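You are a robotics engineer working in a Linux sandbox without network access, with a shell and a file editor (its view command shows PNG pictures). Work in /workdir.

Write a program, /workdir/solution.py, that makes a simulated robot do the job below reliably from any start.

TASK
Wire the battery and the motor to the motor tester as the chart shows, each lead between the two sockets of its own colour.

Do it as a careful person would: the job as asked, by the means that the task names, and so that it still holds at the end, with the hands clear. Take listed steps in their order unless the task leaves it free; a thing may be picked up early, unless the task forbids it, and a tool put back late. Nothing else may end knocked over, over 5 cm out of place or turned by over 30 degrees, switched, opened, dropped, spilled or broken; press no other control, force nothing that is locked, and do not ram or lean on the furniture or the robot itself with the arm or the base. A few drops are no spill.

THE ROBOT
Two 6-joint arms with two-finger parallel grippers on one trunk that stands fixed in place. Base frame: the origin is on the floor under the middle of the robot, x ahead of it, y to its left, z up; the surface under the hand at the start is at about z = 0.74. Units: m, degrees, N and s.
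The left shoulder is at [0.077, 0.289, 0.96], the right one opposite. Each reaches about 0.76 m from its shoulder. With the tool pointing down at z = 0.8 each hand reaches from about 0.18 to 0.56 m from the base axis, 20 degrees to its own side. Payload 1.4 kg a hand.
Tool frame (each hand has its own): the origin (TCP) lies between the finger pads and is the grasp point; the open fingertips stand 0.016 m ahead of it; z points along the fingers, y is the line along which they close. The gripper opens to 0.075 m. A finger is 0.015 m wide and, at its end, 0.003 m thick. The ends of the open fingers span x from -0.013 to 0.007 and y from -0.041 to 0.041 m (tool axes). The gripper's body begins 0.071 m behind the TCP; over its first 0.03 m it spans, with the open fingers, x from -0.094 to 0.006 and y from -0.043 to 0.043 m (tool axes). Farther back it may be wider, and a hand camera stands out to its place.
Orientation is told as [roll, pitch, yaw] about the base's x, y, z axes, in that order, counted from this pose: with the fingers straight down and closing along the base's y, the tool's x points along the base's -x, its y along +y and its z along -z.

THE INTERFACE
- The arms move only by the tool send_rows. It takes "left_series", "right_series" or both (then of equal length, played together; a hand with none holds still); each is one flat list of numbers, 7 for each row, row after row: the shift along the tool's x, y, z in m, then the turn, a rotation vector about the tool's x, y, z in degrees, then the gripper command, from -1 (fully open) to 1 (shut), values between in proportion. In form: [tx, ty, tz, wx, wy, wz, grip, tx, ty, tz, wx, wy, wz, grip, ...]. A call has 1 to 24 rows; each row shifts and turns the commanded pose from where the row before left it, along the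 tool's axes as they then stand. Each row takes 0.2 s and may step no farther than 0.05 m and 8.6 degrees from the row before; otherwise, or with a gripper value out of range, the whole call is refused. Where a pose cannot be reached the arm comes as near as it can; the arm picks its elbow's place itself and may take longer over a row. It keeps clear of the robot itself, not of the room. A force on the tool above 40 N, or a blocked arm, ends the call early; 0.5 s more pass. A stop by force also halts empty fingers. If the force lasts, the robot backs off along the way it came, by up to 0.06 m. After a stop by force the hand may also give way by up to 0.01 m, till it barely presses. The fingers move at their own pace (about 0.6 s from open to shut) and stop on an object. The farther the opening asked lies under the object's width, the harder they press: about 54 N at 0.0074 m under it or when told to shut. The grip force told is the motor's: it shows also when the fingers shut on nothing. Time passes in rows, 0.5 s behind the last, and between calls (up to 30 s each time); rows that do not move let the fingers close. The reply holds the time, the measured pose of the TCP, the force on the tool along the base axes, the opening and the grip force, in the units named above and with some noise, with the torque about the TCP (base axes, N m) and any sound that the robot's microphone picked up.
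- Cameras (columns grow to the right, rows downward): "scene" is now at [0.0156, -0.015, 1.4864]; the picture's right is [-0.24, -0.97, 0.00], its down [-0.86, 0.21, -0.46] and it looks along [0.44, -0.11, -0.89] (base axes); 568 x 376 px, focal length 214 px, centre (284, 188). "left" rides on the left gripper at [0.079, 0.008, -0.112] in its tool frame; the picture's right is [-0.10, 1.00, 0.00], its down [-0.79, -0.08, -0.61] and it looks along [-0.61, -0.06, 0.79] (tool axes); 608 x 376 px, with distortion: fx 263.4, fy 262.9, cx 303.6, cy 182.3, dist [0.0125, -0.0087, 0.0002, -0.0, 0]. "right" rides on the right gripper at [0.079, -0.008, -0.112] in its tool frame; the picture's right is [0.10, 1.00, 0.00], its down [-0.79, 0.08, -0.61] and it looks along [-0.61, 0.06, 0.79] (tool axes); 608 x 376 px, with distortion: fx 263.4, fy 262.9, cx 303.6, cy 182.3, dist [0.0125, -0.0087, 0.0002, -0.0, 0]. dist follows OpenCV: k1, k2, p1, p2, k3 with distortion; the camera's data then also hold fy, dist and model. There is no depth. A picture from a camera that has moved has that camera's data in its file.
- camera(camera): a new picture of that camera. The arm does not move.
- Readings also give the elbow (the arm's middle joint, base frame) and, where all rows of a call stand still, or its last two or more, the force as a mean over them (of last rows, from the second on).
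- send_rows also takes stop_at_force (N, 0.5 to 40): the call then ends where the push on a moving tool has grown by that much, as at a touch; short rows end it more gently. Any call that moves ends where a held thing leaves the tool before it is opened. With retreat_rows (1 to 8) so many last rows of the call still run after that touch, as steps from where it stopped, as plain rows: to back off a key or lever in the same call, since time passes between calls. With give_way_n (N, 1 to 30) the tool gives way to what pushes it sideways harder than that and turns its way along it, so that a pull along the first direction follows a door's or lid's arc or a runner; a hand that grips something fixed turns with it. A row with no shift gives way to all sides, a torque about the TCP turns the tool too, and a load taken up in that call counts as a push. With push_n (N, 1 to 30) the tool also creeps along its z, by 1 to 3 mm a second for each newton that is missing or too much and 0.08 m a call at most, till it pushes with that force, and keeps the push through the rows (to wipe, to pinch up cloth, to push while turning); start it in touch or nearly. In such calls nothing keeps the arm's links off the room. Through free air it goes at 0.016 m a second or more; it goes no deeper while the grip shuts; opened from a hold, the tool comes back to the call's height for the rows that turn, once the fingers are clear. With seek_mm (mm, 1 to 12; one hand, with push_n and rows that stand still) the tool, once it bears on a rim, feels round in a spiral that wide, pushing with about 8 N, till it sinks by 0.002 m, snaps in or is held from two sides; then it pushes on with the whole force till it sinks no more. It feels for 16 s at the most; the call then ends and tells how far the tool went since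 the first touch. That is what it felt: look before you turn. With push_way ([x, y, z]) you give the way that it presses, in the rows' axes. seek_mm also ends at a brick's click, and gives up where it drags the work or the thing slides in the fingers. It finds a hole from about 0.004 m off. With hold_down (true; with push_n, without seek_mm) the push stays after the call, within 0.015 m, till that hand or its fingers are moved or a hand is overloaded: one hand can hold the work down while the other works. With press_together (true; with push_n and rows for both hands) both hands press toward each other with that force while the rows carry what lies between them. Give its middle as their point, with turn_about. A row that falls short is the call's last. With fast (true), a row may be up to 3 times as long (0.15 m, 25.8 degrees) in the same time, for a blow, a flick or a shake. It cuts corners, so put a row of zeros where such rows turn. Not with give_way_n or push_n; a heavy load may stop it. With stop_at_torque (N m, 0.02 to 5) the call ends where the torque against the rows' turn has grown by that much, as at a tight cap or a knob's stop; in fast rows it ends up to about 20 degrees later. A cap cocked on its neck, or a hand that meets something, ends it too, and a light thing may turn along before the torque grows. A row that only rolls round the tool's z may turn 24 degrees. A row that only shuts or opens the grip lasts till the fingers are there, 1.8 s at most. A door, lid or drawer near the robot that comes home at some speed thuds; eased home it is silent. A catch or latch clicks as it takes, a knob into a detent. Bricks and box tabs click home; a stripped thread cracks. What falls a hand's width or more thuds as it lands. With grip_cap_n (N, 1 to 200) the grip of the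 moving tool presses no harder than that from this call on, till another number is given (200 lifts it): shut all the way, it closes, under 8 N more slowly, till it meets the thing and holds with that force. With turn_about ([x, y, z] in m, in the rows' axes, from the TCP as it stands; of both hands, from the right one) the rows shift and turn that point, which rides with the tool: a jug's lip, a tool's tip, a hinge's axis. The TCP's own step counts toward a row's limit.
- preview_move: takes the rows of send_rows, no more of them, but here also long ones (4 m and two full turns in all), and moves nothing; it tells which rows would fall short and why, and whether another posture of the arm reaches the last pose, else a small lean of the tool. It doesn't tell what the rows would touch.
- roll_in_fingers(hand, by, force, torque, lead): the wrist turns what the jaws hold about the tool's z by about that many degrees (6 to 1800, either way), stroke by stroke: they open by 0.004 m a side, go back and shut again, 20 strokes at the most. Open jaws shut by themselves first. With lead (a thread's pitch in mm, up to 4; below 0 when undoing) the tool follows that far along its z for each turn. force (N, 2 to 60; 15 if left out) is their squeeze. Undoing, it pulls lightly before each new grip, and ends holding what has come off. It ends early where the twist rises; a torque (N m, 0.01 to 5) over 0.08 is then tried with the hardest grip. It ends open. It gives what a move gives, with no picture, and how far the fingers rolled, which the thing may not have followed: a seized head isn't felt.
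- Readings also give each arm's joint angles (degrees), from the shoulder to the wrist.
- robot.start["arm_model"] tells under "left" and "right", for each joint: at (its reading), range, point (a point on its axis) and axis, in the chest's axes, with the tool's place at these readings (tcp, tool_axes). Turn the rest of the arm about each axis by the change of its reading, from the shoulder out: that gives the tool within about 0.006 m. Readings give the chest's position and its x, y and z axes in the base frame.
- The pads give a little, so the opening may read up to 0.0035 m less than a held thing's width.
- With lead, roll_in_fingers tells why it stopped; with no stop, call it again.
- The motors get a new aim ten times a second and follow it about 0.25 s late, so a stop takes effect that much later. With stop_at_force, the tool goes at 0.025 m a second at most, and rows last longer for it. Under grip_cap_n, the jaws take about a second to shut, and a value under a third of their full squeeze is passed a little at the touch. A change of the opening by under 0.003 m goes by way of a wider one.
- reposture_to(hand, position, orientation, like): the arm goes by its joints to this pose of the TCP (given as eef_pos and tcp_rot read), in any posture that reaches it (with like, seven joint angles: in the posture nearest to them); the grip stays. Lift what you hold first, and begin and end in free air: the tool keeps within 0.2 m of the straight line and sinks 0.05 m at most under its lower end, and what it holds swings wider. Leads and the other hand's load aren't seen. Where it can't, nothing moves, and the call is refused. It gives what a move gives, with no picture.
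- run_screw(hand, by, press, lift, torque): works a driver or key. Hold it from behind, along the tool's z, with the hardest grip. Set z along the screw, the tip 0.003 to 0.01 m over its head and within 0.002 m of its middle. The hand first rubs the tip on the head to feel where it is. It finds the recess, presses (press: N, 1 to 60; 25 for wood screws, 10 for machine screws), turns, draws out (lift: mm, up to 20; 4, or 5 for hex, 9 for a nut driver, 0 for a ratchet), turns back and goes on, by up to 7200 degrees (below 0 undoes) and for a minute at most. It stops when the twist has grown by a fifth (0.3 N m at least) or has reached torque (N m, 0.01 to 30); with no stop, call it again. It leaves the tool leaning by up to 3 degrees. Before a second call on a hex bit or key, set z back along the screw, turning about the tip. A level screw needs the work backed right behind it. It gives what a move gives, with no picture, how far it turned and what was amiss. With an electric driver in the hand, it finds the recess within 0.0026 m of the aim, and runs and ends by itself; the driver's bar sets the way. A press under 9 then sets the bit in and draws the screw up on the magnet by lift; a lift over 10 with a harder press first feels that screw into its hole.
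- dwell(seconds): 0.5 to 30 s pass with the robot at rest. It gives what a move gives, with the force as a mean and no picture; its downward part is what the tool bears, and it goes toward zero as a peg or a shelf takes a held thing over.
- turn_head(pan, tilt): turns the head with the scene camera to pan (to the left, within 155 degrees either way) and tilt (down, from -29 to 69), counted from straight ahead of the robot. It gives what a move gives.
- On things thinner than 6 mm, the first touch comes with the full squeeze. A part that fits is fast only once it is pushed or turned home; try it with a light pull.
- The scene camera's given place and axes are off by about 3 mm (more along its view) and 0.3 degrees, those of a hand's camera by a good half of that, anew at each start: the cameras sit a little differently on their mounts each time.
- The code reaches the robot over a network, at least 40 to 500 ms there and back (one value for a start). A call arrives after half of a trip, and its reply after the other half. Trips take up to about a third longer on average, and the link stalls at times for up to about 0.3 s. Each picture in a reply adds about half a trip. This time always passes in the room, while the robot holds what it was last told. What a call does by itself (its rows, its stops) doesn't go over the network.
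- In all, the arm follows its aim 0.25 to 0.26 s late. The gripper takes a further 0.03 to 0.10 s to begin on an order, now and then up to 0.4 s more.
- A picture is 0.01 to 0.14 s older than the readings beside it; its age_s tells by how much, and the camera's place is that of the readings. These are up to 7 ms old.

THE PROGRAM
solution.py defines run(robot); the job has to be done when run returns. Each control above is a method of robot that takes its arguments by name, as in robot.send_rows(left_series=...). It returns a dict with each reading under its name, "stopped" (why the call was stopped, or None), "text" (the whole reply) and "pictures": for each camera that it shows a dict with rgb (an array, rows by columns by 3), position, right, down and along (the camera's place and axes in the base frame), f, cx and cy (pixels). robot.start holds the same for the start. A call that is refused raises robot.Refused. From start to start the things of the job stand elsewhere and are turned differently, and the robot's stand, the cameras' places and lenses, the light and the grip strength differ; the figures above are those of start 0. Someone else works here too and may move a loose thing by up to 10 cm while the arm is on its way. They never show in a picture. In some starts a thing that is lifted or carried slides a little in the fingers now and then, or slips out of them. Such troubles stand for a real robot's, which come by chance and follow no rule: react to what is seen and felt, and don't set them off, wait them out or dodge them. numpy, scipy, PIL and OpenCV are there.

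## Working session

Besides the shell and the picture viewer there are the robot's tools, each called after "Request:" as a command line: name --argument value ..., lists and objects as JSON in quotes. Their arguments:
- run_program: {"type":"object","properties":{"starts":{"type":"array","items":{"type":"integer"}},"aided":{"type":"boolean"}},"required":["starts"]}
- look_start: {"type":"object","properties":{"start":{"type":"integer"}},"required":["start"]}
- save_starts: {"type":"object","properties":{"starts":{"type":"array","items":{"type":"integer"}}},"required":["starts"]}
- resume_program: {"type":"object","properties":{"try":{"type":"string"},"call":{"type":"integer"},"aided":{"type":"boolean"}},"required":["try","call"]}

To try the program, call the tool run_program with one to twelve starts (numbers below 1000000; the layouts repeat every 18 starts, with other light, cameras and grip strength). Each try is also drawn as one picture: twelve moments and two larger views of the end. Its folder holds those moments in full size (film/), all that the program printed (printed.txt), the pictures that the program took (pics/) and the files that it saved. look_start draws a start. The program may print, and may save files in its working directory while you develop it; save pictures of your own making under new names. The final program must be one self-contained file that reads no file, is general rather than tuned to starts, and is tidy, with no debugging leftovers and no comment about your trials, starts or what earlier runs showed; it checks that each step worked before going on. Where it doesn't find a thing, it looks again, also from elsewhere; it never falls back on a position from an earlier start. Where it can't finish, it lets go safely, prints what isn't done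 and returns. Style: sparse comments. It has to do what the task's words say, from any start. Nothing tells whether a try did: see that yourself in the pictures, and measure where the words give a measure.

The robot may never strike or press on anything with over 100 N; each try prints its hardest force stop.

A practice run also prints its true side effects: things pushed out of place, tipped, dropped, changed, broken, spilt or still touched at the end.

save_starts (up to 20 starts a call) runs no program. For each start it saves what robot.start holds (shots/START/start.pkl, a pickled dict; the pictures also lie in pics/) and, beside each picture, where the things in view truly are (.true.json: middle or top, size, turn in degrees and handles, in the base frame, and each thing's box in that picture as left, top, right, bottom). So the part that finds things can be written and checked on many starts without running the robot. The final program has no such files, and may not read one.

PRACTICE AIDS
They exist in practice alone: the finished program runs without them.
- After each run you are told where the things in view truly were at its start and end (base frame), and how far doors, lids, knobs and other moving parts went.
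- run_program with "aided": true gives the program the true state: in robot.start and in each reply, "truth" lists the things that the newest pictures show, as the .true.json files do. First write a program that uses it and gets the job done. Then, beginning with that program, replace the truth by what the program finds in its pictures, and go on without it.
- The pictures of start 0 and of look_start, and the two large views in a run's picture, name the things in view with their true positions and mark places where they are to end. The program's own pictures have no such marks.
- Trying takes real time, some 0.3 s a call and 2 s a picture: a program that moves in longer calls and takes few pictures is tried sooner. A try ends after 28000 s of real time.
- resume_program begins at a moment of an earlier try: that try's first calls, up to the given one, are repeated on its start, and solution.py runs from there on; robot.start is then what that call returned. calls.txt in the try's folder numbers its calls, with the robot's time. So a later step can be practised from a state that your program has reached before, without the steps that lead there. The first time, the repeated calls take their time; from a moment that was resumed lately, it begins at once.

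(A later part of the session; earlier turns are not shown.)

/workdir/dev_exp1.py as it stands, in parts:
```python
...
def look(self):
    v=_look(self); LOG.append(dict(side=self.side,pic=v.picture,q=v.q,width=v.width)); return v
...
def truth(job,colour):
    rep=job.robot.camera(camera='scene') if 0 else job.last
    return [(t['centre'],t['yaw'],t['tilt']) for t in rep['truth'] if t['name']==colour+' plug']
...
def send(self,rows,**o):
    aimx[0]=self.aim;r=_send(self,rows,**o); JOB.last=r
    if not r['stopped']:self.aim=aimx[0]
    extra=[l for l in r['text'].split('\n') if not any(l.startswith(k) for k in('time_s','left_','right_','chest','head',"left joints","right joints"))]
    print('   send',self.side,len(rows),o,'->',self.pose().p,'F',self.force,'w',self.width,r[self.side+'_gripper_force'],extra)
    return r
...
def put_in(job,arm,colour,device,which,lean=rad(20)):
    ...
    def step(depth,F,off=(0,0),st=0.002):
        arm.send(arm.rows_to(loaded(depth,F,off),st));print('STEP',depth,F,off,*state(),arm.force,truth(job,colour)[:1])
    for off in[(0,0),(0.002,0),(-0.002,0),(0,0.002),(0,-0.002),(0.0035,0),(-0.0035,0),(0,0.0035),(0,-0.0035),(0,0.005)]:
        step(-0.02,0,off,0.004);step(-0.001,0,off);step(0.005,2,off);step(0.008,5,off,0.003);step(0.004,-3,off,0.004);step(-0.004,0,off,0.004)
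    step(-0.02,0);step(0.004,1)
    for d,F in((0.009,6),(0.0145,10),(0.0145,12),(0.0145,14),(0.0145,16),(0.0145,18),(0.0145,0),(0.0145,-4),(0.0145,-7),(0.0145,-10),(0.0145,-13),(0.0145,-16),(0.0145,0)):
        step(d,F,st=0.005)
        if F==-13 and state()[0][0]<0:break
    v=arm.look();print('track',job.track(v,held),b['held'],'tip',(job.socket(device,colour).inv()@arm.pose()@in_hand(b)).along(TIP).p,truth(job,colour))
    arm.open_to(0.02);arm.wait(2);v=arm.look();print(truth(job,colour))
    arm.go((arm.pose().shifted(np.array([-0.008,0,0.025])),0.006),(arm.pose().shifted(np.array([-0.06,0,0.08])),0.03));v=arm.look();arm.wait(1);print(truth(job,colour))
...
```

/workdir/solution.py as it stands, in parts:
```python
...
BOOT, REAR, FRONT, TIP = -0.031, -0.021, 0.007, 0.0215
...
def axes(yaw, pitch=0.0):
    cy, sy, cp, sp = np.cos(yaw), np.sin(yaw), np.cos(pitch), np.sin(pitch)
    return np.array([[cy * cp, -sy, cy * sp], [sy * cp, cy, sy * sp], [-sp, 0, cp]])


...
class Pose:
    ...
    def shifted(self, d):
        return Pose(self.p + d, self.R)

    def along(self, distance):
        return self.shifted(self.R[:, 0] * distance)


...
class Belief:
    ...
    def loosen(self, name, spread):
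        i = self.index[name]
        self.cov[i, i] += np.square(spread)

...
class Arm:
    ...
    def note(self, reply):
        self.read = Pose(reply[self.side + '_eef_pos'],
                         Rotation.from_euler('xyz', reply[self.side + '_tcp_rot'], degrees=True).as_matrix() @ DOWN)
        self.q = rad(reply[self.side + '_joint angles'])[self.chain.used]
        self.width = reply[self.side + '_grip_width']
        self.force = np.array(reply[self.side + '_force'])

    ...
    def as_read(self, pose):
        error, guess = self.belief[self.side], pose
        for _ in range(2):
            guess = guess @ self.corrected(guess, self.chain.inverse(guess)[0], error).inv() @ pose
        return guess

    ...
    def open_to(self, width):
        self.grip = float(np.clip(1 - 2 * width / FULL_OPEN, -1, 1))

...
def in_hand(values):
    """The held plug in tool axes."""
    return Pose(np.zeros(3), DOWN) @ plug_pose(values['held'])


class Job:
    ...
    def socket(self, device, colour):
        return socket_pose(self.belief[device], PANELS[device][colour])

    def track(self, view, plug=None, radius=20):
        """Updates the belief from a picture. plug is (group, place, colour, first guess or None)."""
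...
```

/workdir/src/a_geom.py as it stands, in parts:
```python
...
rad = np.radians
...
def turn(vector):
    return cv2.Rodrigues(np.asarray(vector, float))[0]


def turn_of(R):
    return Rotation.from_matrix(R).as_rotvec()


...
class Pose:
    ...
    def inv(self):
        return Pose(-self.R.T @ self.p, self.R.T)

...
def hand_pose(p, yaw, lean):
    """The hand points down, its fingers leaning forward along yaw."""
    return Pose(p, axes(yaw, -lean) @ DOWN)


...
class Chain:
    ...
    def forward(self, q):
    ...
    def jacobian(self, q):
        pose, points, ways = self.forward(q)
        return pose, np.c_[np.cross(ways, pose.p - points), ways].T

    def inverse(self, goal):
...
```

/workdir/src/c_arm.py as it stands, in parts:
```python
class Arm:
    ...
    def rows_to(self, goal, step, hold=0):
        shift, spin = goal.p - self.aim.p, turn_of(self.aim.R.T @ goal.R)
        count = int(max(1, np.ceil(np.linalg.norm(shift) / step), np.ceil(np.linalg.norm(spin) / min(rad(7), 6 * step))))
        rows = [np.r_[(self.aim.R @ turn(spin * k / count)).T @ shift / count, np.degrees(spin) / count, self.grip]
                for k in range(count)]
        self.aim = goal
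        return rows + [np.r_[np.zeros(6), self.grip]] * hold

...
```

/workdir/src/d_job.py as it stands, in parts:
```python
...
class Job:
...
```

```bash
cd /workdir; grep -E "^STEP" runs/008_start0/printed.txt | sed 's/\[(\[/[/' | cut -c1-130 | head -64 | grep -E "STEP -0.02|STEP 0.004 -3|STEP -0.004"; grep -E "^STEP" runs/008_start0/printed.txt | tail -14 | head -3; grep "send right" runs/008_start0/printed.txt | grep -v "\[\]$" | cut -c1-300
```

```text
STEP -0.02 0 (0, 0) [-21.049   -1.4055  -3.5956] [-0.0694  0.525   0.1484] [ 2.1  1.2 -0.6] [0.446, -0.05, 0.766], -90.0, 89)]
STEP 0.004 -3 (0, 0) [ 5.2863  2.5328 -0.6427] [ 0.6749 -0.063   0.0158] [2.  0.2 1.3] [0.474, -0.046, 0.77], -90.0, 90)]
STEP -0.004 0 (0, 0) [5.7708 3.0326 0.6844] [ 0.6325 -1.5991 -0.3783] [ 3.7  0.5 -1.2] [0.474, -0.046, 0.769], -90.0, 92)]
STEP -0.02 0 (0.002, 0) [-18.9188   0.3126  -2.3043] [-0.3909  0.2071 -0.2411] [ 2.8  1.8 -1.3] [0.448, -0.048, 0.767], -90.0, 90)
STEP 0.004 -3 (0.002, 0) [-7.4253 -0.1595 -5.2693] [-0.3189  3.0939  0.487 ] [-0.2 -0.5 -0.2] [0.459, -0.048, 0.766], -89.0, 87)]
STEP -0.004 0 (0.002, 0) [-4.6353  1.4078 -1.7022] [ 0.0943  0.6351 -0.1207] [ 2.9  2.  -0.5] [0.462, -0.047, 0.768], -90.0, 89)]
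STEP -0.02 0 (-0.002, 0) [-19.3272  -2.26    -1.9637] [ 0.1299  0.62   -0.0869] [ 3.2  1.3 -0.7] [0.448, -0.051, 0.767], -90.0, 89
STEP 0.004 -3 (-0.002, 0) [ 4.5036  1.7924 -0.2124] [1.2711 0.1407 0.2124] [ 0.8  0.1 -1.4] [0.473, -0.046, 0.77], -89.0, 90)]
STEP -0.004 0 (-0.002, 0) [4.3923 1.9568 0.7334] [ 1.3432 -1.0976 -0.1538] [ 3.8  1.1 -3.5] [0.472, -0.046, 0.77], -90.0, 91)]
STEP -0.02 0 (0, 0.002) [-18.4424   0.1527   0.9659] [ 0.212   0.5084 -0.0481] [ 1.7  0.9 -1.5] [0.449, -0.048, 0.77], -90.0, 89)]
STEP 0.004 -3 (0, 0.002) [-5.7441 -1.5172 -1.1994] [-0.2203  2.7932  0.4306] [ 1.4  0.1 -1.2] [0.462, -0.05, 0.769], -89.0, 87)]
STEP -0.004 0 (0, 0.002) [-2.66   -0.334   3.1355] [ 0.2146  0.743  -0.0914] [ 2.7  1.4 -1.3] [0.464, -0.049, 0.772], -90.0, 89)]
STEP -0.02 0 (0, -0.002) [-18.0776  -0.5053  -1.8051] [0.1363 0.7178 0.0092] [ 3.3  1.2 -1.1] [0.449, -0.049, 0.767], -90.0, 89)]
STEP 0.004 -3 (0, -0.002) [6.508  2.5884 0.183 ] [1.0821 0.1418 0.1434] [5.7 1.  0.5] [0.475, -0.046, 0.77], -90.0, 90)]
STEP -0.004 0 (0, -0.002) [7.4159 2.4709 1.1542] [ 1.3423 -1.3928 -0.0381] [ 4.9  2.1 -3.2] [0.475, -0.046, 0.77], -90.0, 91)]
STEP -0.02 0 (0.0035, 0) [-17.0039   3.9694   1.3415] [0.5797 0.3969 0.1926] [ 1.6  1.4 -0.9] [0.45, -0.044, 0.771], -89.0, 89)]
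STEP 0.004 -3 (0.0035, 0) [-5.7705  0.8754 -3.2351] [-0.1183  2.9939  0.5551] [-1.5 -1.8 -0.2] [0.461, -0.047, 0.768], -89.0, 87)]
STEP -0.004 0 (0.0035, 0) [-2.5444  1.9875  0.4053] [0.4074 0.7419 0.0766] [ 1.9  0.  -1.1] [0.464, -0.046, 0.77], -89.0, 89)]
STEP -0.02 0 (-0.0035, 0) [-18.9809  -3.5365   1.8742] [0.452  0.7323 0.1108] [ 1.9  1.  -0.2] [0.448, -0.052, 0.771], -89.0, 89)]
STEP 0.004 -3 (-0.0035, 0) [-5.2361 -5.6195 -1.4818] [-0.0772  3.1119  0.4526] [ 0.1 -0.4 -0.6] [0.462, -0.054, 0.77], -89.0, 87)]
STEP -0.004 0 (-0.0035, 0) [-2.4502 -4.8364  2.1133] [ 0.3582  0.9669 -0.0663] [ 3.4  1.7 -1.1] [0.464, -0.053, 0.772], -90.0, 89)
STEP -0.02 0 (0, 0.0035) [-17.345   -0.2623   6.7588] [ 0.343   0.8146 -0.0271] [ 2.2  1.5 -0.7] [0.45, -0.049, 0.776], -90.0, 89)
STEP 0.004 -3 (0, 0.0035) [-5.6067 -2.8417  2.4484] [-0.0063  2.9005  0.4915] [ 2.1  1.5 -0.2] [0.461, -0.051, 0.773], -89.0, 87)]
STEP -0.004 0 (0, 0.0035) [-2.1224 -2.5131  6.3925] [ 0.4391  0.8544 -0.0277] [ 2.2  1.6 -0.7] [0.464, -0.05, 0.776], -89.0, 89)]
STEP -0.02 0 (0, -0.0035) [-17.0635  -0.702   -1.1299] [0.4437 0.8272 0.1054] [ 1.4  1.9 -1.4] [0.45, -0.049, 0.768], -89.0, 89)]
STEP 0.004 -3 (0, -0.0035) [5.5742 2.3794 0.2862] [1.2128 0.5527 0.3572] [ 4.   2.9 -1.4] [0.474, -0.046, 0.77], -89.0, 89)]
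STEP -0.004 0 (0, -0.0035) [0.5758 0.6445 1.9035] [1.1419 0.0297 0.0834] [ 0.8  0.1 -0.1] [0.467, -0.047, 0.771], -89.0, 90)]
STEP -0.02 0 (0, 0.005) [-15.4436  -0.7931  10.1911] [0.7098 0.408  0.0273] [ 3.   1.1 -0.6] [0.451, -0.049, 0.779], -89.0, 89)]
STEP 0.004 -3 (0, 0.005) [-4.2786 -2.0556  6.8792] [0.1931 2.9965 0.4515] [ 1.8  1.5 -0.2] [0.463, -0.05, 0.777], -89.0, 87)]
STEP -0.004 0 (0, 0.005) [-1.7022 -2.6174  9.5668] [0.5467 0.9539 0.0018] [ 2.1  0.5 -1.3] [0.465, -0.05, 0.779], -89.0, 89)]
STEP -0.02 0 (0, 0) [-17.5146  -1.6102   5.0231] [0.6372 0.8214 0.0733] [ 2.1  1.3 -2.1] [0.449, -0.05, 0.774], -89.0, 89)]
STEP -0.004 0 (0, 0.005) [-1.7022 -2.6174  9.5668] [0.5467 0.9539 0.0018] [ 2.1  0.5 -1.3] [([0.465, -0.05, 0.779], -89.0, 89)]
STEP -0.02 0 (0, 0) [-17.5146  -1.6102   5.0231] [0.6372 0.8214 0.0733] [ 2.1  1.3 -2.1] [([0.449, -0.05, 0.774], -89.0, 89)]
STEP 0.004 1 (0, 0) [ 2.6553 -0.2305  4.9629] [0.5022 1.6633 0.0375] [-6.3 -1.3  1.6] [([0.467, -0.045, 0.776], -89.0, 88)]
   send right 7 {'stop_at_force': 4} -> [ 0.3686 -0.1134  0.7571] F [0.9 0.  2.6] w 0.0304 0.0 ["stopped in row 6 (right hand): the force on the tool changed by as much as was asked; the commanded pose now lies on the row's line, as far along as the tool got"]
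```

```bash
cd /workdir; cat > t7.py <<'E'
import pickle,json,glob,numpy as np,cv2,time
exec(''.join(open('src/'+f).read() for f in('a_geom.py','b_vision.py','c_arm.py','d_job.py')))
np.set_printoptions(precision=3, suppress=True, linewidth=200)
class R:pass
r=R();r.start=pickle.load(open(f'shots/0/start.pkl','rb'))
job=Job(r);arm=job.arms[1]
K=np.array([200,300,300,14,14,14.])
def loaded(depth,F,off=(0,0)):
    goal=hand_pose(np.r_[0.449+depth,np.array(off)+[-0.034,0.788]],rad(-2),rad(24));force=np.array([F,0,0])
    q=arm.chain.inverse(goal)[0];P,J=arm.chain.jacobian(q)
    return arm.chain.forward(q+J[:3].T@force/K)[0]@P.inv()@goal
for mode in('first','half','after','r4','r3deg'):
    arm.aim=loaded(-0.02,0);C=arm.aim
    for off in[(0,0),(0.002,0),(-0.002,0),(0,0.002),(0,-0.002),(0.0035,0),(-0.0035,0),(0,0.0035),(0,-0.0035),(0,0.005)]:
        for d,F,st in((-0.02,0,.004),(-0.001,0,.002),(.005,2,.002),(.008,5,.003),(.004,-3,.004),(-.004,0,.004)):
            for row in arm.rows_to(loaded(d,F,off),st):
                t,w=row[:3],rad(row[3:6])
                if mode=='half':t=turn(w/2)@t
                if mode=='after':t=turn(w)@t
                if mode=='r4':t=np.round(t,4)
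                if mode=='r3deg':w=rad(np.round(row[3:6],1))
                C=C@Pose(t,turn(w))
    print(mode,(C.p-arm.aim.p)*1000,np.degrees(turn_of(C.R@arm.aim.R.T)))
E
python3 t7.py
```

```text
first [ 0.  0. -0.] [ 0.  0. -0.]
half [-0.993 -1.105  3.684] [ 0.  0. -0.]
after [-1.976 -2.207  7.37 ] [ 0.  0. -0.]
r4 [-3.732  4.494 -4.102] [ 0.  0. -0.]
r3deg [ 0.03   1.754 -1.476] [ 5.539 -3.201 -7.312]
```

```bash
cd /workdir; cat > dev_exp2.py <<'E'

np.set_printoptions(precision=2, suppress=True, linewidth=200)
def run(robot):
    job=Job(robot);arm=job.arms[1]
    base=hand_pose([0.40,-0.1,0.86],0,rad(24))
    def mv(p,st):
        rows=arm.rows_to(p,st)
        for k in range(0,len(rows),24):
            r=robot.send_rows(right_series=np.ravel(rows[k:k+24]).tolist());arm.note(r)
    def home(tag):
        mv(base.shifted(np.array([-0.02,0,0])),0.01);mv(base,0.002)
        print(tag,(arm.read.p-base.p)*1000,np.degrees(turn_of(arm.read.R@base.R.T)))
    mv(base,0.03);home('start');home('again')
    for tag,goal,st in(('trans',base.shifted(np.array([0.03,0.013,0.007])),0.0021),
                 ('rot',hand_pose(base.p,rad(3),rad(31)),0.0021),
                 ('both',hand_pose(base.p+[0.03,0.013,0.007],rad(3),rad(31)),0.0021),
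                 ('both coarse',hand_pose(base.p+[0.03,0.013,0.007],rad(3),rad(31)),0.04)):
        for rep in range(2):
            for k in range(4):mv(goal,st);mv(base,st)
            home(tag)
E
cat src/*.py dev_exp2.py > solution.py
```

```text
(no output)
```

Request:
run_program --starts '[0]' --aided true

```text
start 0: the program ran to its end; ended at 262 s after 85 calls; force stops 0; side effects: none; picture: runs/009_start0/film.png
truly, at the start (base frame, m): black lead middle [0.349, 0.218, 0.743]; black plug middle [0.438, 0.244, 0.746], turned -89.0 degrees; black plug middle [0.439, 0.196, 0.746], turned -89.0 degrees; orange lead middle [0.321, 0.086, 0.743]; orange plug middle [0.412, 0.064, 0.746], turned -118.0 degrees; orange plug middle [0.389, 0.022, 0.746], turned -118.0 degrees; red lead middle [0.356, -0.057, 0.743]; red plug middle [0.444, -0.027, 0.746], turned -86.0 degrees; red plug middle [0.447, -0.074, 0.746], turned -86.0 degrees; blue lead middle [0.301, -0.125, 0.743]; blue plug middle [0.393, -0.114, 0.746], turned -98.0 degrees; blue plug middle [0.386, -0.162, 0.746], turned -98.0 degrees; yellow lead middle [0.295, -0.308, 0.743]; yellow plug middle [0.36, -0.242, 0.746], turned -59.0 degrees; yellow plug middle [0.385, -0.284, 0.746], turned -59.0 degrees; brown card tray left inner wall middle [0.363, -0.386, 0.741], turned to 0.0 degrees (shut 90.0, open 0.0)
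truly, at the end (base frame, m): black lead middle [0.349, 0.218, 0.743]; black plug middle [0.438, 0.244, 0.746], turned -89.0 degrees; black plug middle [0.439, 0.196, 0.746], turned -89.0 degrees; orange lead middle [0.321, 0.086, 0.743]; orange plug middle [0.412, 0.064, 0.746], turned -118.0 degrees; orange plug middle [0.389, 0.022, 0.746], turned -118.0 degrees; red lead middle [0.356, -0.057, 0.743]; red plug middle [0.444, -0.027, 0.746], turned -86.0 degrees; red plug middle [0.447, -0.074, 0.746], turned -86.0 degrees; blue lead middle [0.301, -0.125, 0.743]; blue plug middle [0.393, -0.114, 0.746], turned -98.0 degrees; blue plug middle [0.386, -0.162, 0.746], turned -98.0 degrees; yellow lead middle [0.295, -0.308, 0.743]; yellow plug middle [0.36, -0.242, 0.746], turned -59.0 degrees; yellow plug middle [0.385, -0.284, 0.746], turned -59.0 degrees; wiring chart middle [0.703, -0.032, 0.873], turned -85.0 degrees
truly, parts that move: brown card tray left inner wall turns from 90 (shut) to 0 (open) degrees: 0 at the start, 0 to 0 on the way, 0 at the end
start [1.2 0.8 1.7] [ 0.09 -0.3  -0.16]
again [1.4 0.6 0.9] [-0.  -0.2 -0.2]
trans [2.1 0.2 2.5] [-0.  -0.3 -0.2]
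trans [1.3 0.5 2.7] [ 0.09 -0.2  -0.16]
rot [2.2 1.4 3.2] [ 0.18 -0.3  -0.12]
rot [1.4 0.5 3.3] [-0.  -0.4 -0.3]
both [1.9 0.2 3.4] [ 0.09 -0.3  -0.36]
both [2.  0.2 4.1] [ 0.09 -0.2  -0.46]
both coarse [ 2.1 -0.7  4.2] [-0.  -0.3 -0.3]
both coarse [1.5 1.2 5.8] [ 0.09 -0.3  -0.06]
```

```bash
cd /workdir; python3 - <<'E'
s=open('dev_exp1.py').read()
a=s.index("    K=np.array([200"); b=s.index("    v=arm.look();print('track',job.track(v,held),b['held'],'tip',(job.socket(device,colour).inv()@arm.pose()@in_hand(b)).along(TIP).p,truth(job,colour))\n    arm.open_to(0.02)")
new='''    K=np.array([200,300,300,14,14,14.])
    S=job.socket(device,colour)
    def loaded(depth,F,off=(0,0),tilt=0):
        pose=S.along(depth-TIP).shifted(S.R@np.r_[0,off]);force=F*S.R[:,0]
        pose=pose@Pose([TIP-depth,0,0],axes(0,rad(tilt)))@Pose([depth-TIP,0,0],np.eye(3))@in_hand(b).inv()
        goal=arm.as_read(pose);q=arm.chain.inverse(goal)[0];P,J=arm.chain.jacobian(q)
        W=np.r_[force,np.cross(pose.R@in_hand(b).p,force)]
        return arm.chain.forward(q+J.T@W/K)[0]@P.inv()@goal
    def state():
        T=(S.inv()@arm.pose()@in_hand(b)).along(TIP);return np.round(T.p*1000,1),np.round(np.degrees(turn_of(T.R)),1)
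    def step(depth,F,off=(0,0),st=0.002,tilt=0,show=True):
        r=arm.send(arm.rows_to(loaded(depth,F,off,tilt),st))
        if show:print('STEP',depth,F,off,tilt,*state(),arm.force,r['right_moment'],truth(job,colour)[:1],'SNAP' if 'snap' in r['text'] else '')
        return 'snap' in r['text']
    for tilt in(0,-2,-4,2):
        step(-0.02,0,st=0.004,show=False);step(-0.008,0,show=False)
        v=arm.look();b.loosen('held',[0.0005,0,0.0005,0.005,0.03]);print('STEP track',job.track(v,held),b['held'])
        arm.aim=arm.read;step(-0.002,0)
        step(0.007,4)
        for F in(8,10,12,14,16,18,20,22):
            if step(0.0145,F,st=0.005,tilt=tilt*min(1,F/14)):break
        step(0.0145,0,st=0.006)
        for F in(-8,-11,-14,-17,-20):
            step(0.0145,F,st=0.006)
            if state()[0][0]<-10:break
        else:break
'''
s=s[:a]+new+s[b:]
open('dev_exp1.py','w').write(s)
E
cat src/*.py dev_exp1.py > solution.py
```

```text
(no output)
```

Request:
run_program --starts '[0]' --aided true

```text
start 0: the program ran to its end; ended at 155 s after 81 calls; force stops 0; side effects: none; picture: runs/010_start0/film.png
truly, at the start (base frame, m): black lead middle [0.349, 0.218, 0.743]; black plug middle [0.438, 0.244, 0.746], turned -89.0 degrees; black plug middle [0.439, 0.196, 0.746], turned -89.0 degrees; orange lead middle [0.321, 0.086, 0.743]; orange plug middle [0.412, 0.064, 0.746], turned -118.0 degrees; orange plug middle [0.389, 0.022, 0.746], turned -118.0 degrees; red lead middle [0.356, -0.057, 0.743]; red plug middle [0.444, -0.027, 0.746], turned -86.0 degrees; red plug middle [0.447, -0.074, 0.746], turned -86.0 degrees; blue lead middle [0.301, -0.125, 0.743]; blue plug middle [0.393, -0.114, 0.746], turned -98.0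 degrees; blue plug middle [0.386, -0.162, 0.746], turned -98.0 degrees; yellow lead middle [0.295, -0.308, 0.743]; yellow plug middle [0.36, -0.242, 0.746], turned -59.0 degrees; yellow plug middle [0.385, -0.284, 0.746], turned -59.0 degrees; brown card tray left inner wall middle [0.363, -0.386, 0.741], turned to 0.0 degrees (shut 90.0, open 0.0)
truly, at the end (base frame, m): black lead middle [0.349, 0.218, 0.743]; black plug middle [0.438, 0.244, 0.746], turned -89.0 degrees; black plug middle [0.439, 0.196, 0.746], turned -89.0 degrees; orange lead middle [0.321, 0.086, 0.743]; orange plug middle [0.412, 0.064, 0.746], turned -118.0 degrees; orange plug middle [0.389, 0.022, 0.746], turned -118.0 degrees; red lead middle [0.358, -0.056, 0.743]; red plug middle [0.445, -0.026, 0.746], turned -87.0 degrees; red plug middle [0.448, -0.074, 0.746], turned -86.0 degrees; blue lead middle [0.332, -0.094, 0.744]; blue plug middle [0.423, -0.06, 0.746], turned -87.0 degrees; blue plug middle [0.413, -0.154, 0.746], turned -113.0 degrees; yellow lead middle [0.295, -0.308, 0.743]; yellow plug middle [0.36, -0.242, 0.746], turned -59.0 degrees; yellow plug middle [0.385, -0.284, 0.746], turned -59.0 degrees; wiring chart middle [0.703, -0.032, 0.873], turned -85.0 degrees
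truly, parts that move: brown card tray left inner wall turns from 90 (shut) to 0 (open) degrees: 0 at the start, 0 to 0 on the way, 0 at the end
-0.3  1.8 -0.2] [-11.4  -1.6  -1.8] [-0.03, 0.04, 0.01] [([0.476, -0.046, 0.771], -89.0, 88)] 
   send right 2 {} -> [ 0.4536 -0.0503  0.7835] F [-13.2  -2.7  -1.5] w 0.0106 54.1 []
STEP 0.0145 10 (0, 0) 1.4285714285714286 [14.  -2.   1.2] [-0.5  2.1 -0.4] [-13.2  -2.7  -1.5] [-0.01, 0.07, -0.03] [([0.476, -0.046, 0.771], -89.0, 87)] 
   send right 2 {} -> [ 0.4551 -0.0507  0.7838] F [-14.4  -1.2  -0.8] w 0.0106 53.9 []
STEP 0.0145 12 (0, 0) 1.7142857142857142 [15.5 -2.4  1.3] [-0.3  2.3 -0.5] [-14.4  -1.2  -0.8] [0.03, 0.11, -0.04] [([0.477, -0.046, 0.771], -89.0, 87)] 
   send right 2 {} -> [ 0.456  -0.0512  0.7842] F [-14.8  -0.9   1.1] w 0.0106 53.9 []
STEP 0.0145 14 (0, 0) 2 [16.3 -3.   1.6] [-0.5  2.5 -0.6] [-14.8  -0.9   1.1] [-0.07, 0.02, -0.01] [([0.477, -0.046, 0.771], -89.0, 87)] 
   send right 2 {} -> [ 0.4598 -0.051   0.7841] F [-14.2  -0.3  -2.6] w 0.0106 54.5 ['heard: snap']
STEP 0.0145 16 (0, 0) 2 [20.2 -2.9  2.1] [-0.2  1.7 -0.8] [-14.2  -0.3  -2.6] [-0.02, 0.23, 0.01] [([0.481, -0.046, 0.771], -90.0, 87)] SNAP
   send right 13 {} -> [ 0.4531 -0.0466  0.7814] F [-1.1 -1.7 -1.4] w 0.0106 54.0 []
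STEP 0.0145 0 (0, 0) 0 [13.7  2.3 -0.1] [0.2 0.9 0.3] [-1.1 -1.7 -1.4] [0.02, 0.11, 0.03] [([0.481, -0.046, 0.77], -89.0, 89)] 
   send right 6 {} -> [ 0.4491 -0.0458  0.7804] F [7.6 1.3 2.5] w 0.0106 54.2 []
STEP 0.0145 -8 (0, 0) 0 [ 9.6  3.2 -1.3] [0.1 1.3 0.6] [7.6 1.3 2.5] [-0.01, -0.16, 0.01] [([0.481, -0.046, 0.77], -89.0, 89)] 
   send right 3 {} -> [ 0.4458 -0.0451  0.7803] F [9.3 1.5 2.6] w 0.0106 53.8 []
STEP 0.0145 -11 (0, 0) 0 [ 6.2  4.1 -1.8] [-0.1  1.7  0.9] [9.3 1.5 2.6] [0.04, -0.19, 0.02] [([0.479, -0.046, 0.77], -89.0, 89)] 
   send right 3 {} -> [ 0.395  -0.0595  0.7746] F [-3.  -1.4 -0.8] w 0.0106 53.9 ['heard: pop']
STEP 0.0145 -14 (0, 0) 0 [-47.8 -10.5 -15.2] [-3.1 13.3  2.2] [-3.  -1.4 -0.8] [-0.01, -0.02, -0.01] [([0.421, -0.06, 0.76], -87.0, 77)] 
track (np.float32(117.0), np.float32(1.0)) [ 0.0136 -0.0001 -0.0165 -0.0101  0.3557] tip [-0.0468 -0.0141 -0.0152] [([0.421, -0.06, 0.76], -87.0, 77), ([0.413, -0.156, 0.746], -115.0, 90)]
   send right 2 {} -> [ 0.3959 -0.0619  0.7748] F [ 0.4 -1.5  1. ] w 0.0198 0.1 []
[([0.423, -0.06, 0.746], -87.0, 90), ([0.413, -0.154, 0.746], -113.0, 90)]
   send right 8 {} -> [ 0.337  -0.0605  0.854 ] F [ 2.9  2.3 -1.2] w 0.0198 0.0 []
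   send right 1 {} -> [ 0.3371 -0.0611  0.8541] F [ 1.5  1.1 -0.9] w 0.0198 0.1 []
[([0.423, -0.06, 0.746], -87.0, 90), ([0.413, -0.154, 0.746], -113.0, 90)]
```

```bash
cd /workdir; grep -E "^STEP|stopped" runs/010_start0/printed.txt | sed 's/   send right//; s/\[(\[/[/; s/STEP//' | cut -c1-170
```

```text
 7 {'stop_at_force': 4} -> [ 0.3675 -0.114   0.7575] F [0.9 0.5 3.3] w 0.0304 0.1 ["stopped in row 6 (right hand): the force on the tool changed by as much as was asked; 
 track (np.float32(163.91835), np.float32(0.8888889)) [ 0.0137 -0.0001 -0.0165 -0.0097  0.3495]
 -0.002 0 (0, 0) 0 [-2.2  0.7 -0.4] [ 0.   0.  -0.1] [-2.9 -0.5 -0.5] [0.04, -0.01, -0.03] [0.464, -0.046, 0.77], -90.0, 90)] 
 0.007 4 (0, 0) 0 [ 9.4 -0.5  0.5] [-0.3  0.1 -0.3] [-2.4  0.6  1.4] [-0.01, 0.08, -0.03] [0.474, -0.046, 0.77], -90.0, 89)] 
 0.0145 8 (0, 0) 0.0 [13.6 -1.9  0.5] [-0.5  0.9 -0.4] [-8.4  1.   2.7] [-0.03, 0.01, -0.02] [0.477, -0.046, 0.771], -89.0, 88)] 
 0.0145 10 (0, 0) 0.0 [16.1 -2.2  0.8] [-0.4  0.4 -0.4] [-8.5 -0.3 -0.6] [-0.03, 0.21, 0.01] [0.479, -0.046, 0.77], -89.0, 89)] 
 0.0145 12 (0, 0) 0.0 [18.8 -2.4  1.3] [-0.3 -0.  -0.7] [-13.   -1.9  -1.2] [-0.04, 0.07, -0.02] [0.481, -0.046, 0.77], -90.0, 89)] SNAP
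 0.0145 0 (0, 0) 0 [14.2  0.6 -0.8] [-0.1  0.5 -0. ] [-3.2 -1.3  4.8] [0.01, -0.07, -0.06] [0.481, -0.046, 0.77], -90.0, 89)] 
 0.0145 -8 (0, 0) 0 [ 9.1  3.3 -2.5] [-0.1  1.3  0.5] [ 4.2 -0.6  5.9] [0.05, -0.23, -0.02] [0.481, -0.046, 0.77], -90.0, 89)] 
 0.0145 -11 (0, 0) 0 [ 7.8  3.8 -2.5] [-0.2  1.5  0.8] [ 7.4 -0.7  4.7] [0.05, -0.22, -0.02] [0.481, -0.046, 0.77], -89.0, 89)] 
 0.0145 -14 (0, 0) 0 [-1.8  3.5 -3.7] [-0.6  3.6  1.2] [ 5.3  0.5 12. ] [-0.02, -0.55, 0.02] [0.471, -0.046, 0.771], -89.0, 87)] 
 0.0145 -17 (0, 0) 0 [-63.1 -13.2 -20. ] [-3.4 17.   2.4] [-0.1 -0.9  1.2] [-0.01, -0.01, 0.03] [0.407, -0.063, 0.757], -87.0, 73)] 
 track (np.float32(161.8682), np.float32(1.0)) [ 0.0136 -0.0001 -0.0165 -0.0096  0.3559]
 -0.002 0 (0, 0) 0 [-4.5  0.4 -1.1] [-0.3  0.4  0.1] [-0.4 -0.6  0. ] [0.02, 0.0, 0.04] [0.462, -0.047, 0.769], -89.0, 90)] 
 0.007 4 (0, 0) 0 [ 7.  -0.8  0.6] [-0.4 -0.  -0.2] [-3.   0.2  2. ] [0.01, -0.04, -0.04] [0.472, -0.046, 0.77], -90.0, 90)] 
 0.0145 8 (0, 0) -1.1428571428571428 [13.2 -2.4  0.9] [-0.3 -0.6 -0.3] [-10.3  -0.5   1.8] [-0.01, 0.07, -0.01] [0.476, -0.046, 0.77], -89.0, 90)] 
 0.0145 10 (0, 0) -1.4285714285714286 [14.9 -2.4  1.4] [-0.2 -0.9 -0.3] [-8.   1.7  3. ] [-0.03, 0.08, -0.02] [0.477, -0.046, 0.77], -89.0, 90)] 
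 0.0145 12 (0, 0) -1.7142857142857142 [18.7 -2.5  2.1] [-0.1 -2.1 -0.6] [-10.2   0.   -0.4] [-0.03, 0.17, -0.03] [0.481, -0.046, 0.77], -90.0, 92)] SNAP
 0.0145 0 (0, 0) 0 [14.6  0.6 -0. ] [-0.4  0.1  0. ] [-2.6 -1.9 -2.9] [0.01, 0.03, 0.04] [0.481, -0.046, 0.77], -89.0, 90)] 
 0.0145 -8 (0, 0) 0 [ 9.6  3.3 -1. ] [0.1 0.8 0.6] [8.1 1.  1.6] [0.02, -0.11, -0.01] [0.481, -0.046, 0.77], -89.0, 90)] 
 0.0145 -11 (0, 0) 0 [ 6.8  3.6 -2.1] [-0.1  1.3  0.8] [9.5 0.2 3.3] [-0.01, -0.24, 0.0] [0.479, -0.046, 0.77], -89.0, 90)] 
 0.0145 -14 (0, 0) 0 [-49.6 -10.3 -15.5] [-3.2 13.5  2.3] [-1.8 -1.6  0.7] [0.01, -0.07, 0.03] [0.419, -0.06, 0.76], -87.0, 77)] 
 track (np.float32(170.70186), np.float32(1.0)) [ 0.0137 -0.0001 -0.0166 -0.0113  0.3418]
 -0.002 0 (0, 0) 0 [-2.6 -0.7 -0. ] [-0.5 -0.  -0.1] [-2.4 -0.8  0.8] [0.0, 0.0, -0.05] [0.464, -0.047, 0.77], -90.0, 89)] 
 0.007 4 (0, 0) 0 [ 9.5 -1.1  0.1] [ 0.  -0.3 -0.3] [-5.8 -0.8  2.4] [-0.06, -0.07, 0.02] [0.474, -0.046, 0.77], -89.0, 89)] 
 0.0145 8 (0, 0) -2.2857142857142856 [13.3 -1.9  0.7] [ 0.1 -1.3 -0.2] [-11.3  -1.    2.8] [0.02, 0.05, 0.01] [0.477, -0.046, 0.77], -89.0, 90)] 
 0.0145 10 (0, 0) -2.857142857142857 [18.  -2.3  1.4] [ 0.2 -2.6 -0.4] [-6.3  0.9  1.4] [-0.03, 0.15, 0.04] [0.481, -0.046, 0.77], -89.0, 91)] SNAP
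 0.0145 0 (0, 0) 0 [14.7 -0.2 -0.3] [ 0.2  0.1 -0.1] [-3.1 -1.4 -0.3] [0.0, -0.06, 0.0] [0.481, -0.046, 0.77], -89.0, 89)] 
 0.0145 -8 (0, 0) 0 [ 9.5  3.1 -1.6] [0.  1.3 0.5] [7.7 2.1 4. ] [0.01, -0.17, 0.01] [0.481, -0.046, 0.77], -89.0, 89)] 
 0.0145 -11 (0, 0) 0 [ 7.8  3.6 -2.3] [0.1 1.4 0.7] [ 7.7 -0.5  2.3] [0.03, -0.21, -0.01] [0.48, -0.046, 0.77], -89.0, 89)] 
 0.0145 -14 (0, 0) 0 [-43.8 -11.2 -14.5] [-2.4 12.6  1.8] [-0.4 -0.8  0.7] [0.01, -0.05, 0.0] [0.425, -0.061, 0.761], -88.0, 77)] 
 track (np.float32(167.55183), np.float32(1.0)) [ 0.0136 -0.0001 -0.0166 -0.0107  0.353 ]
 -0.002 0 (0, 0) 0 [-2.   0.6  1.2] [-0.2  0.5  0. ] [ 0.3  0.5 -0.1] [0.0, -0.02, 0.04] [0.464, -0.046, 0.771], -89.0, 89)] 
 0.007 4 (0, 0) 0 [ 7.2 -1.   0.7] [-0.4  0.5 -0.2] [-4.1  0.1 -0.2] [-0.01, 0.07, -0.06] [0.472, -0.046, 0.77], -89.0, 89)] 
 0.0145 8 (0, 0) 1.1428571428571428 [13.4 -1.9  0.9] [-0.3  1.8 -0.2] [-11.4  -1.6  -1.8] [-0.03, 0.04, 0.01] [0.476, -0.046, 0.771], -89.0, 88)] 
 0.0145 10 (0, 0) 1.4285714285714286 [14.  -2.   1.2] [-0.5  2.1 -0.4] [-13.2  -2.7  -1.5] [-0.01, 0.07, -0.03] [0.476, -0.046, 0.771], -89.0, 87)] 
 0.0145 12 (0, 0) 1.7142857142857142 [15.5 -2.4  1.3] [-0.3  2.3 -0.5] [-14.4  -1.2  -0.8] [0.03, 0.11, -0.04] [0.477, -0.046, 0.771], -89.0, 87)] 
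 0.0145 14 (0, 0) 2 [16.3 -3.   1.6] [-0.5  2.5 -0.6] [-14.8  -0.9   1.1] [-0.07, 0.02, -0.01] [0.477, -0.046, 0.771], -89.0, 87)] 
 0.0145 16 (0, 0) 2 [20.2 -2.9  2.1] [-0.2  1.7 -0.8] [-14.2  -0.3  -2.6] [-0.02, 0.23, 0.01] [0.481, -0.046, 0.771], -90.0, 87)] SNAP
 0.0145 0 (0, 0) 0 [13.7  2.3 -0.1] [0.2 0.9 0.3] [-1.1 -1.7 -1.4] [0.02, 0.11, 0.03] [0.481, -0.046, 0.77], -89.0, 89)] 
 0.0145 -8 (0, 0) 0 [ 9.6  3.2 -1.3] [0.1 1.3 0.6] [7.6 1.3 2.5] [-0.01, -0.16, 0.01] [0.481, -0.046, 0.77], -89.0, 89)] 
 0.0145 -11 (0, 0) 0 [ 6.2  4.1 -1.8] [-0.1  1.7  0.9] [9.3 1.5 2.6] [0.04, -0.19, 0.02] [0.479, -0.046, 0.77], -89.0, 89)] 
 0.0145 -14 (0, 0) 0 [-47.8 -10.5 -15.2] [-3.1 13.3  2.2] [-3.  -1.4 -0.8] [-0.01, -0.02, -0.01] [0.421, -0.06, 0.76], -87.0, 77)] 
```

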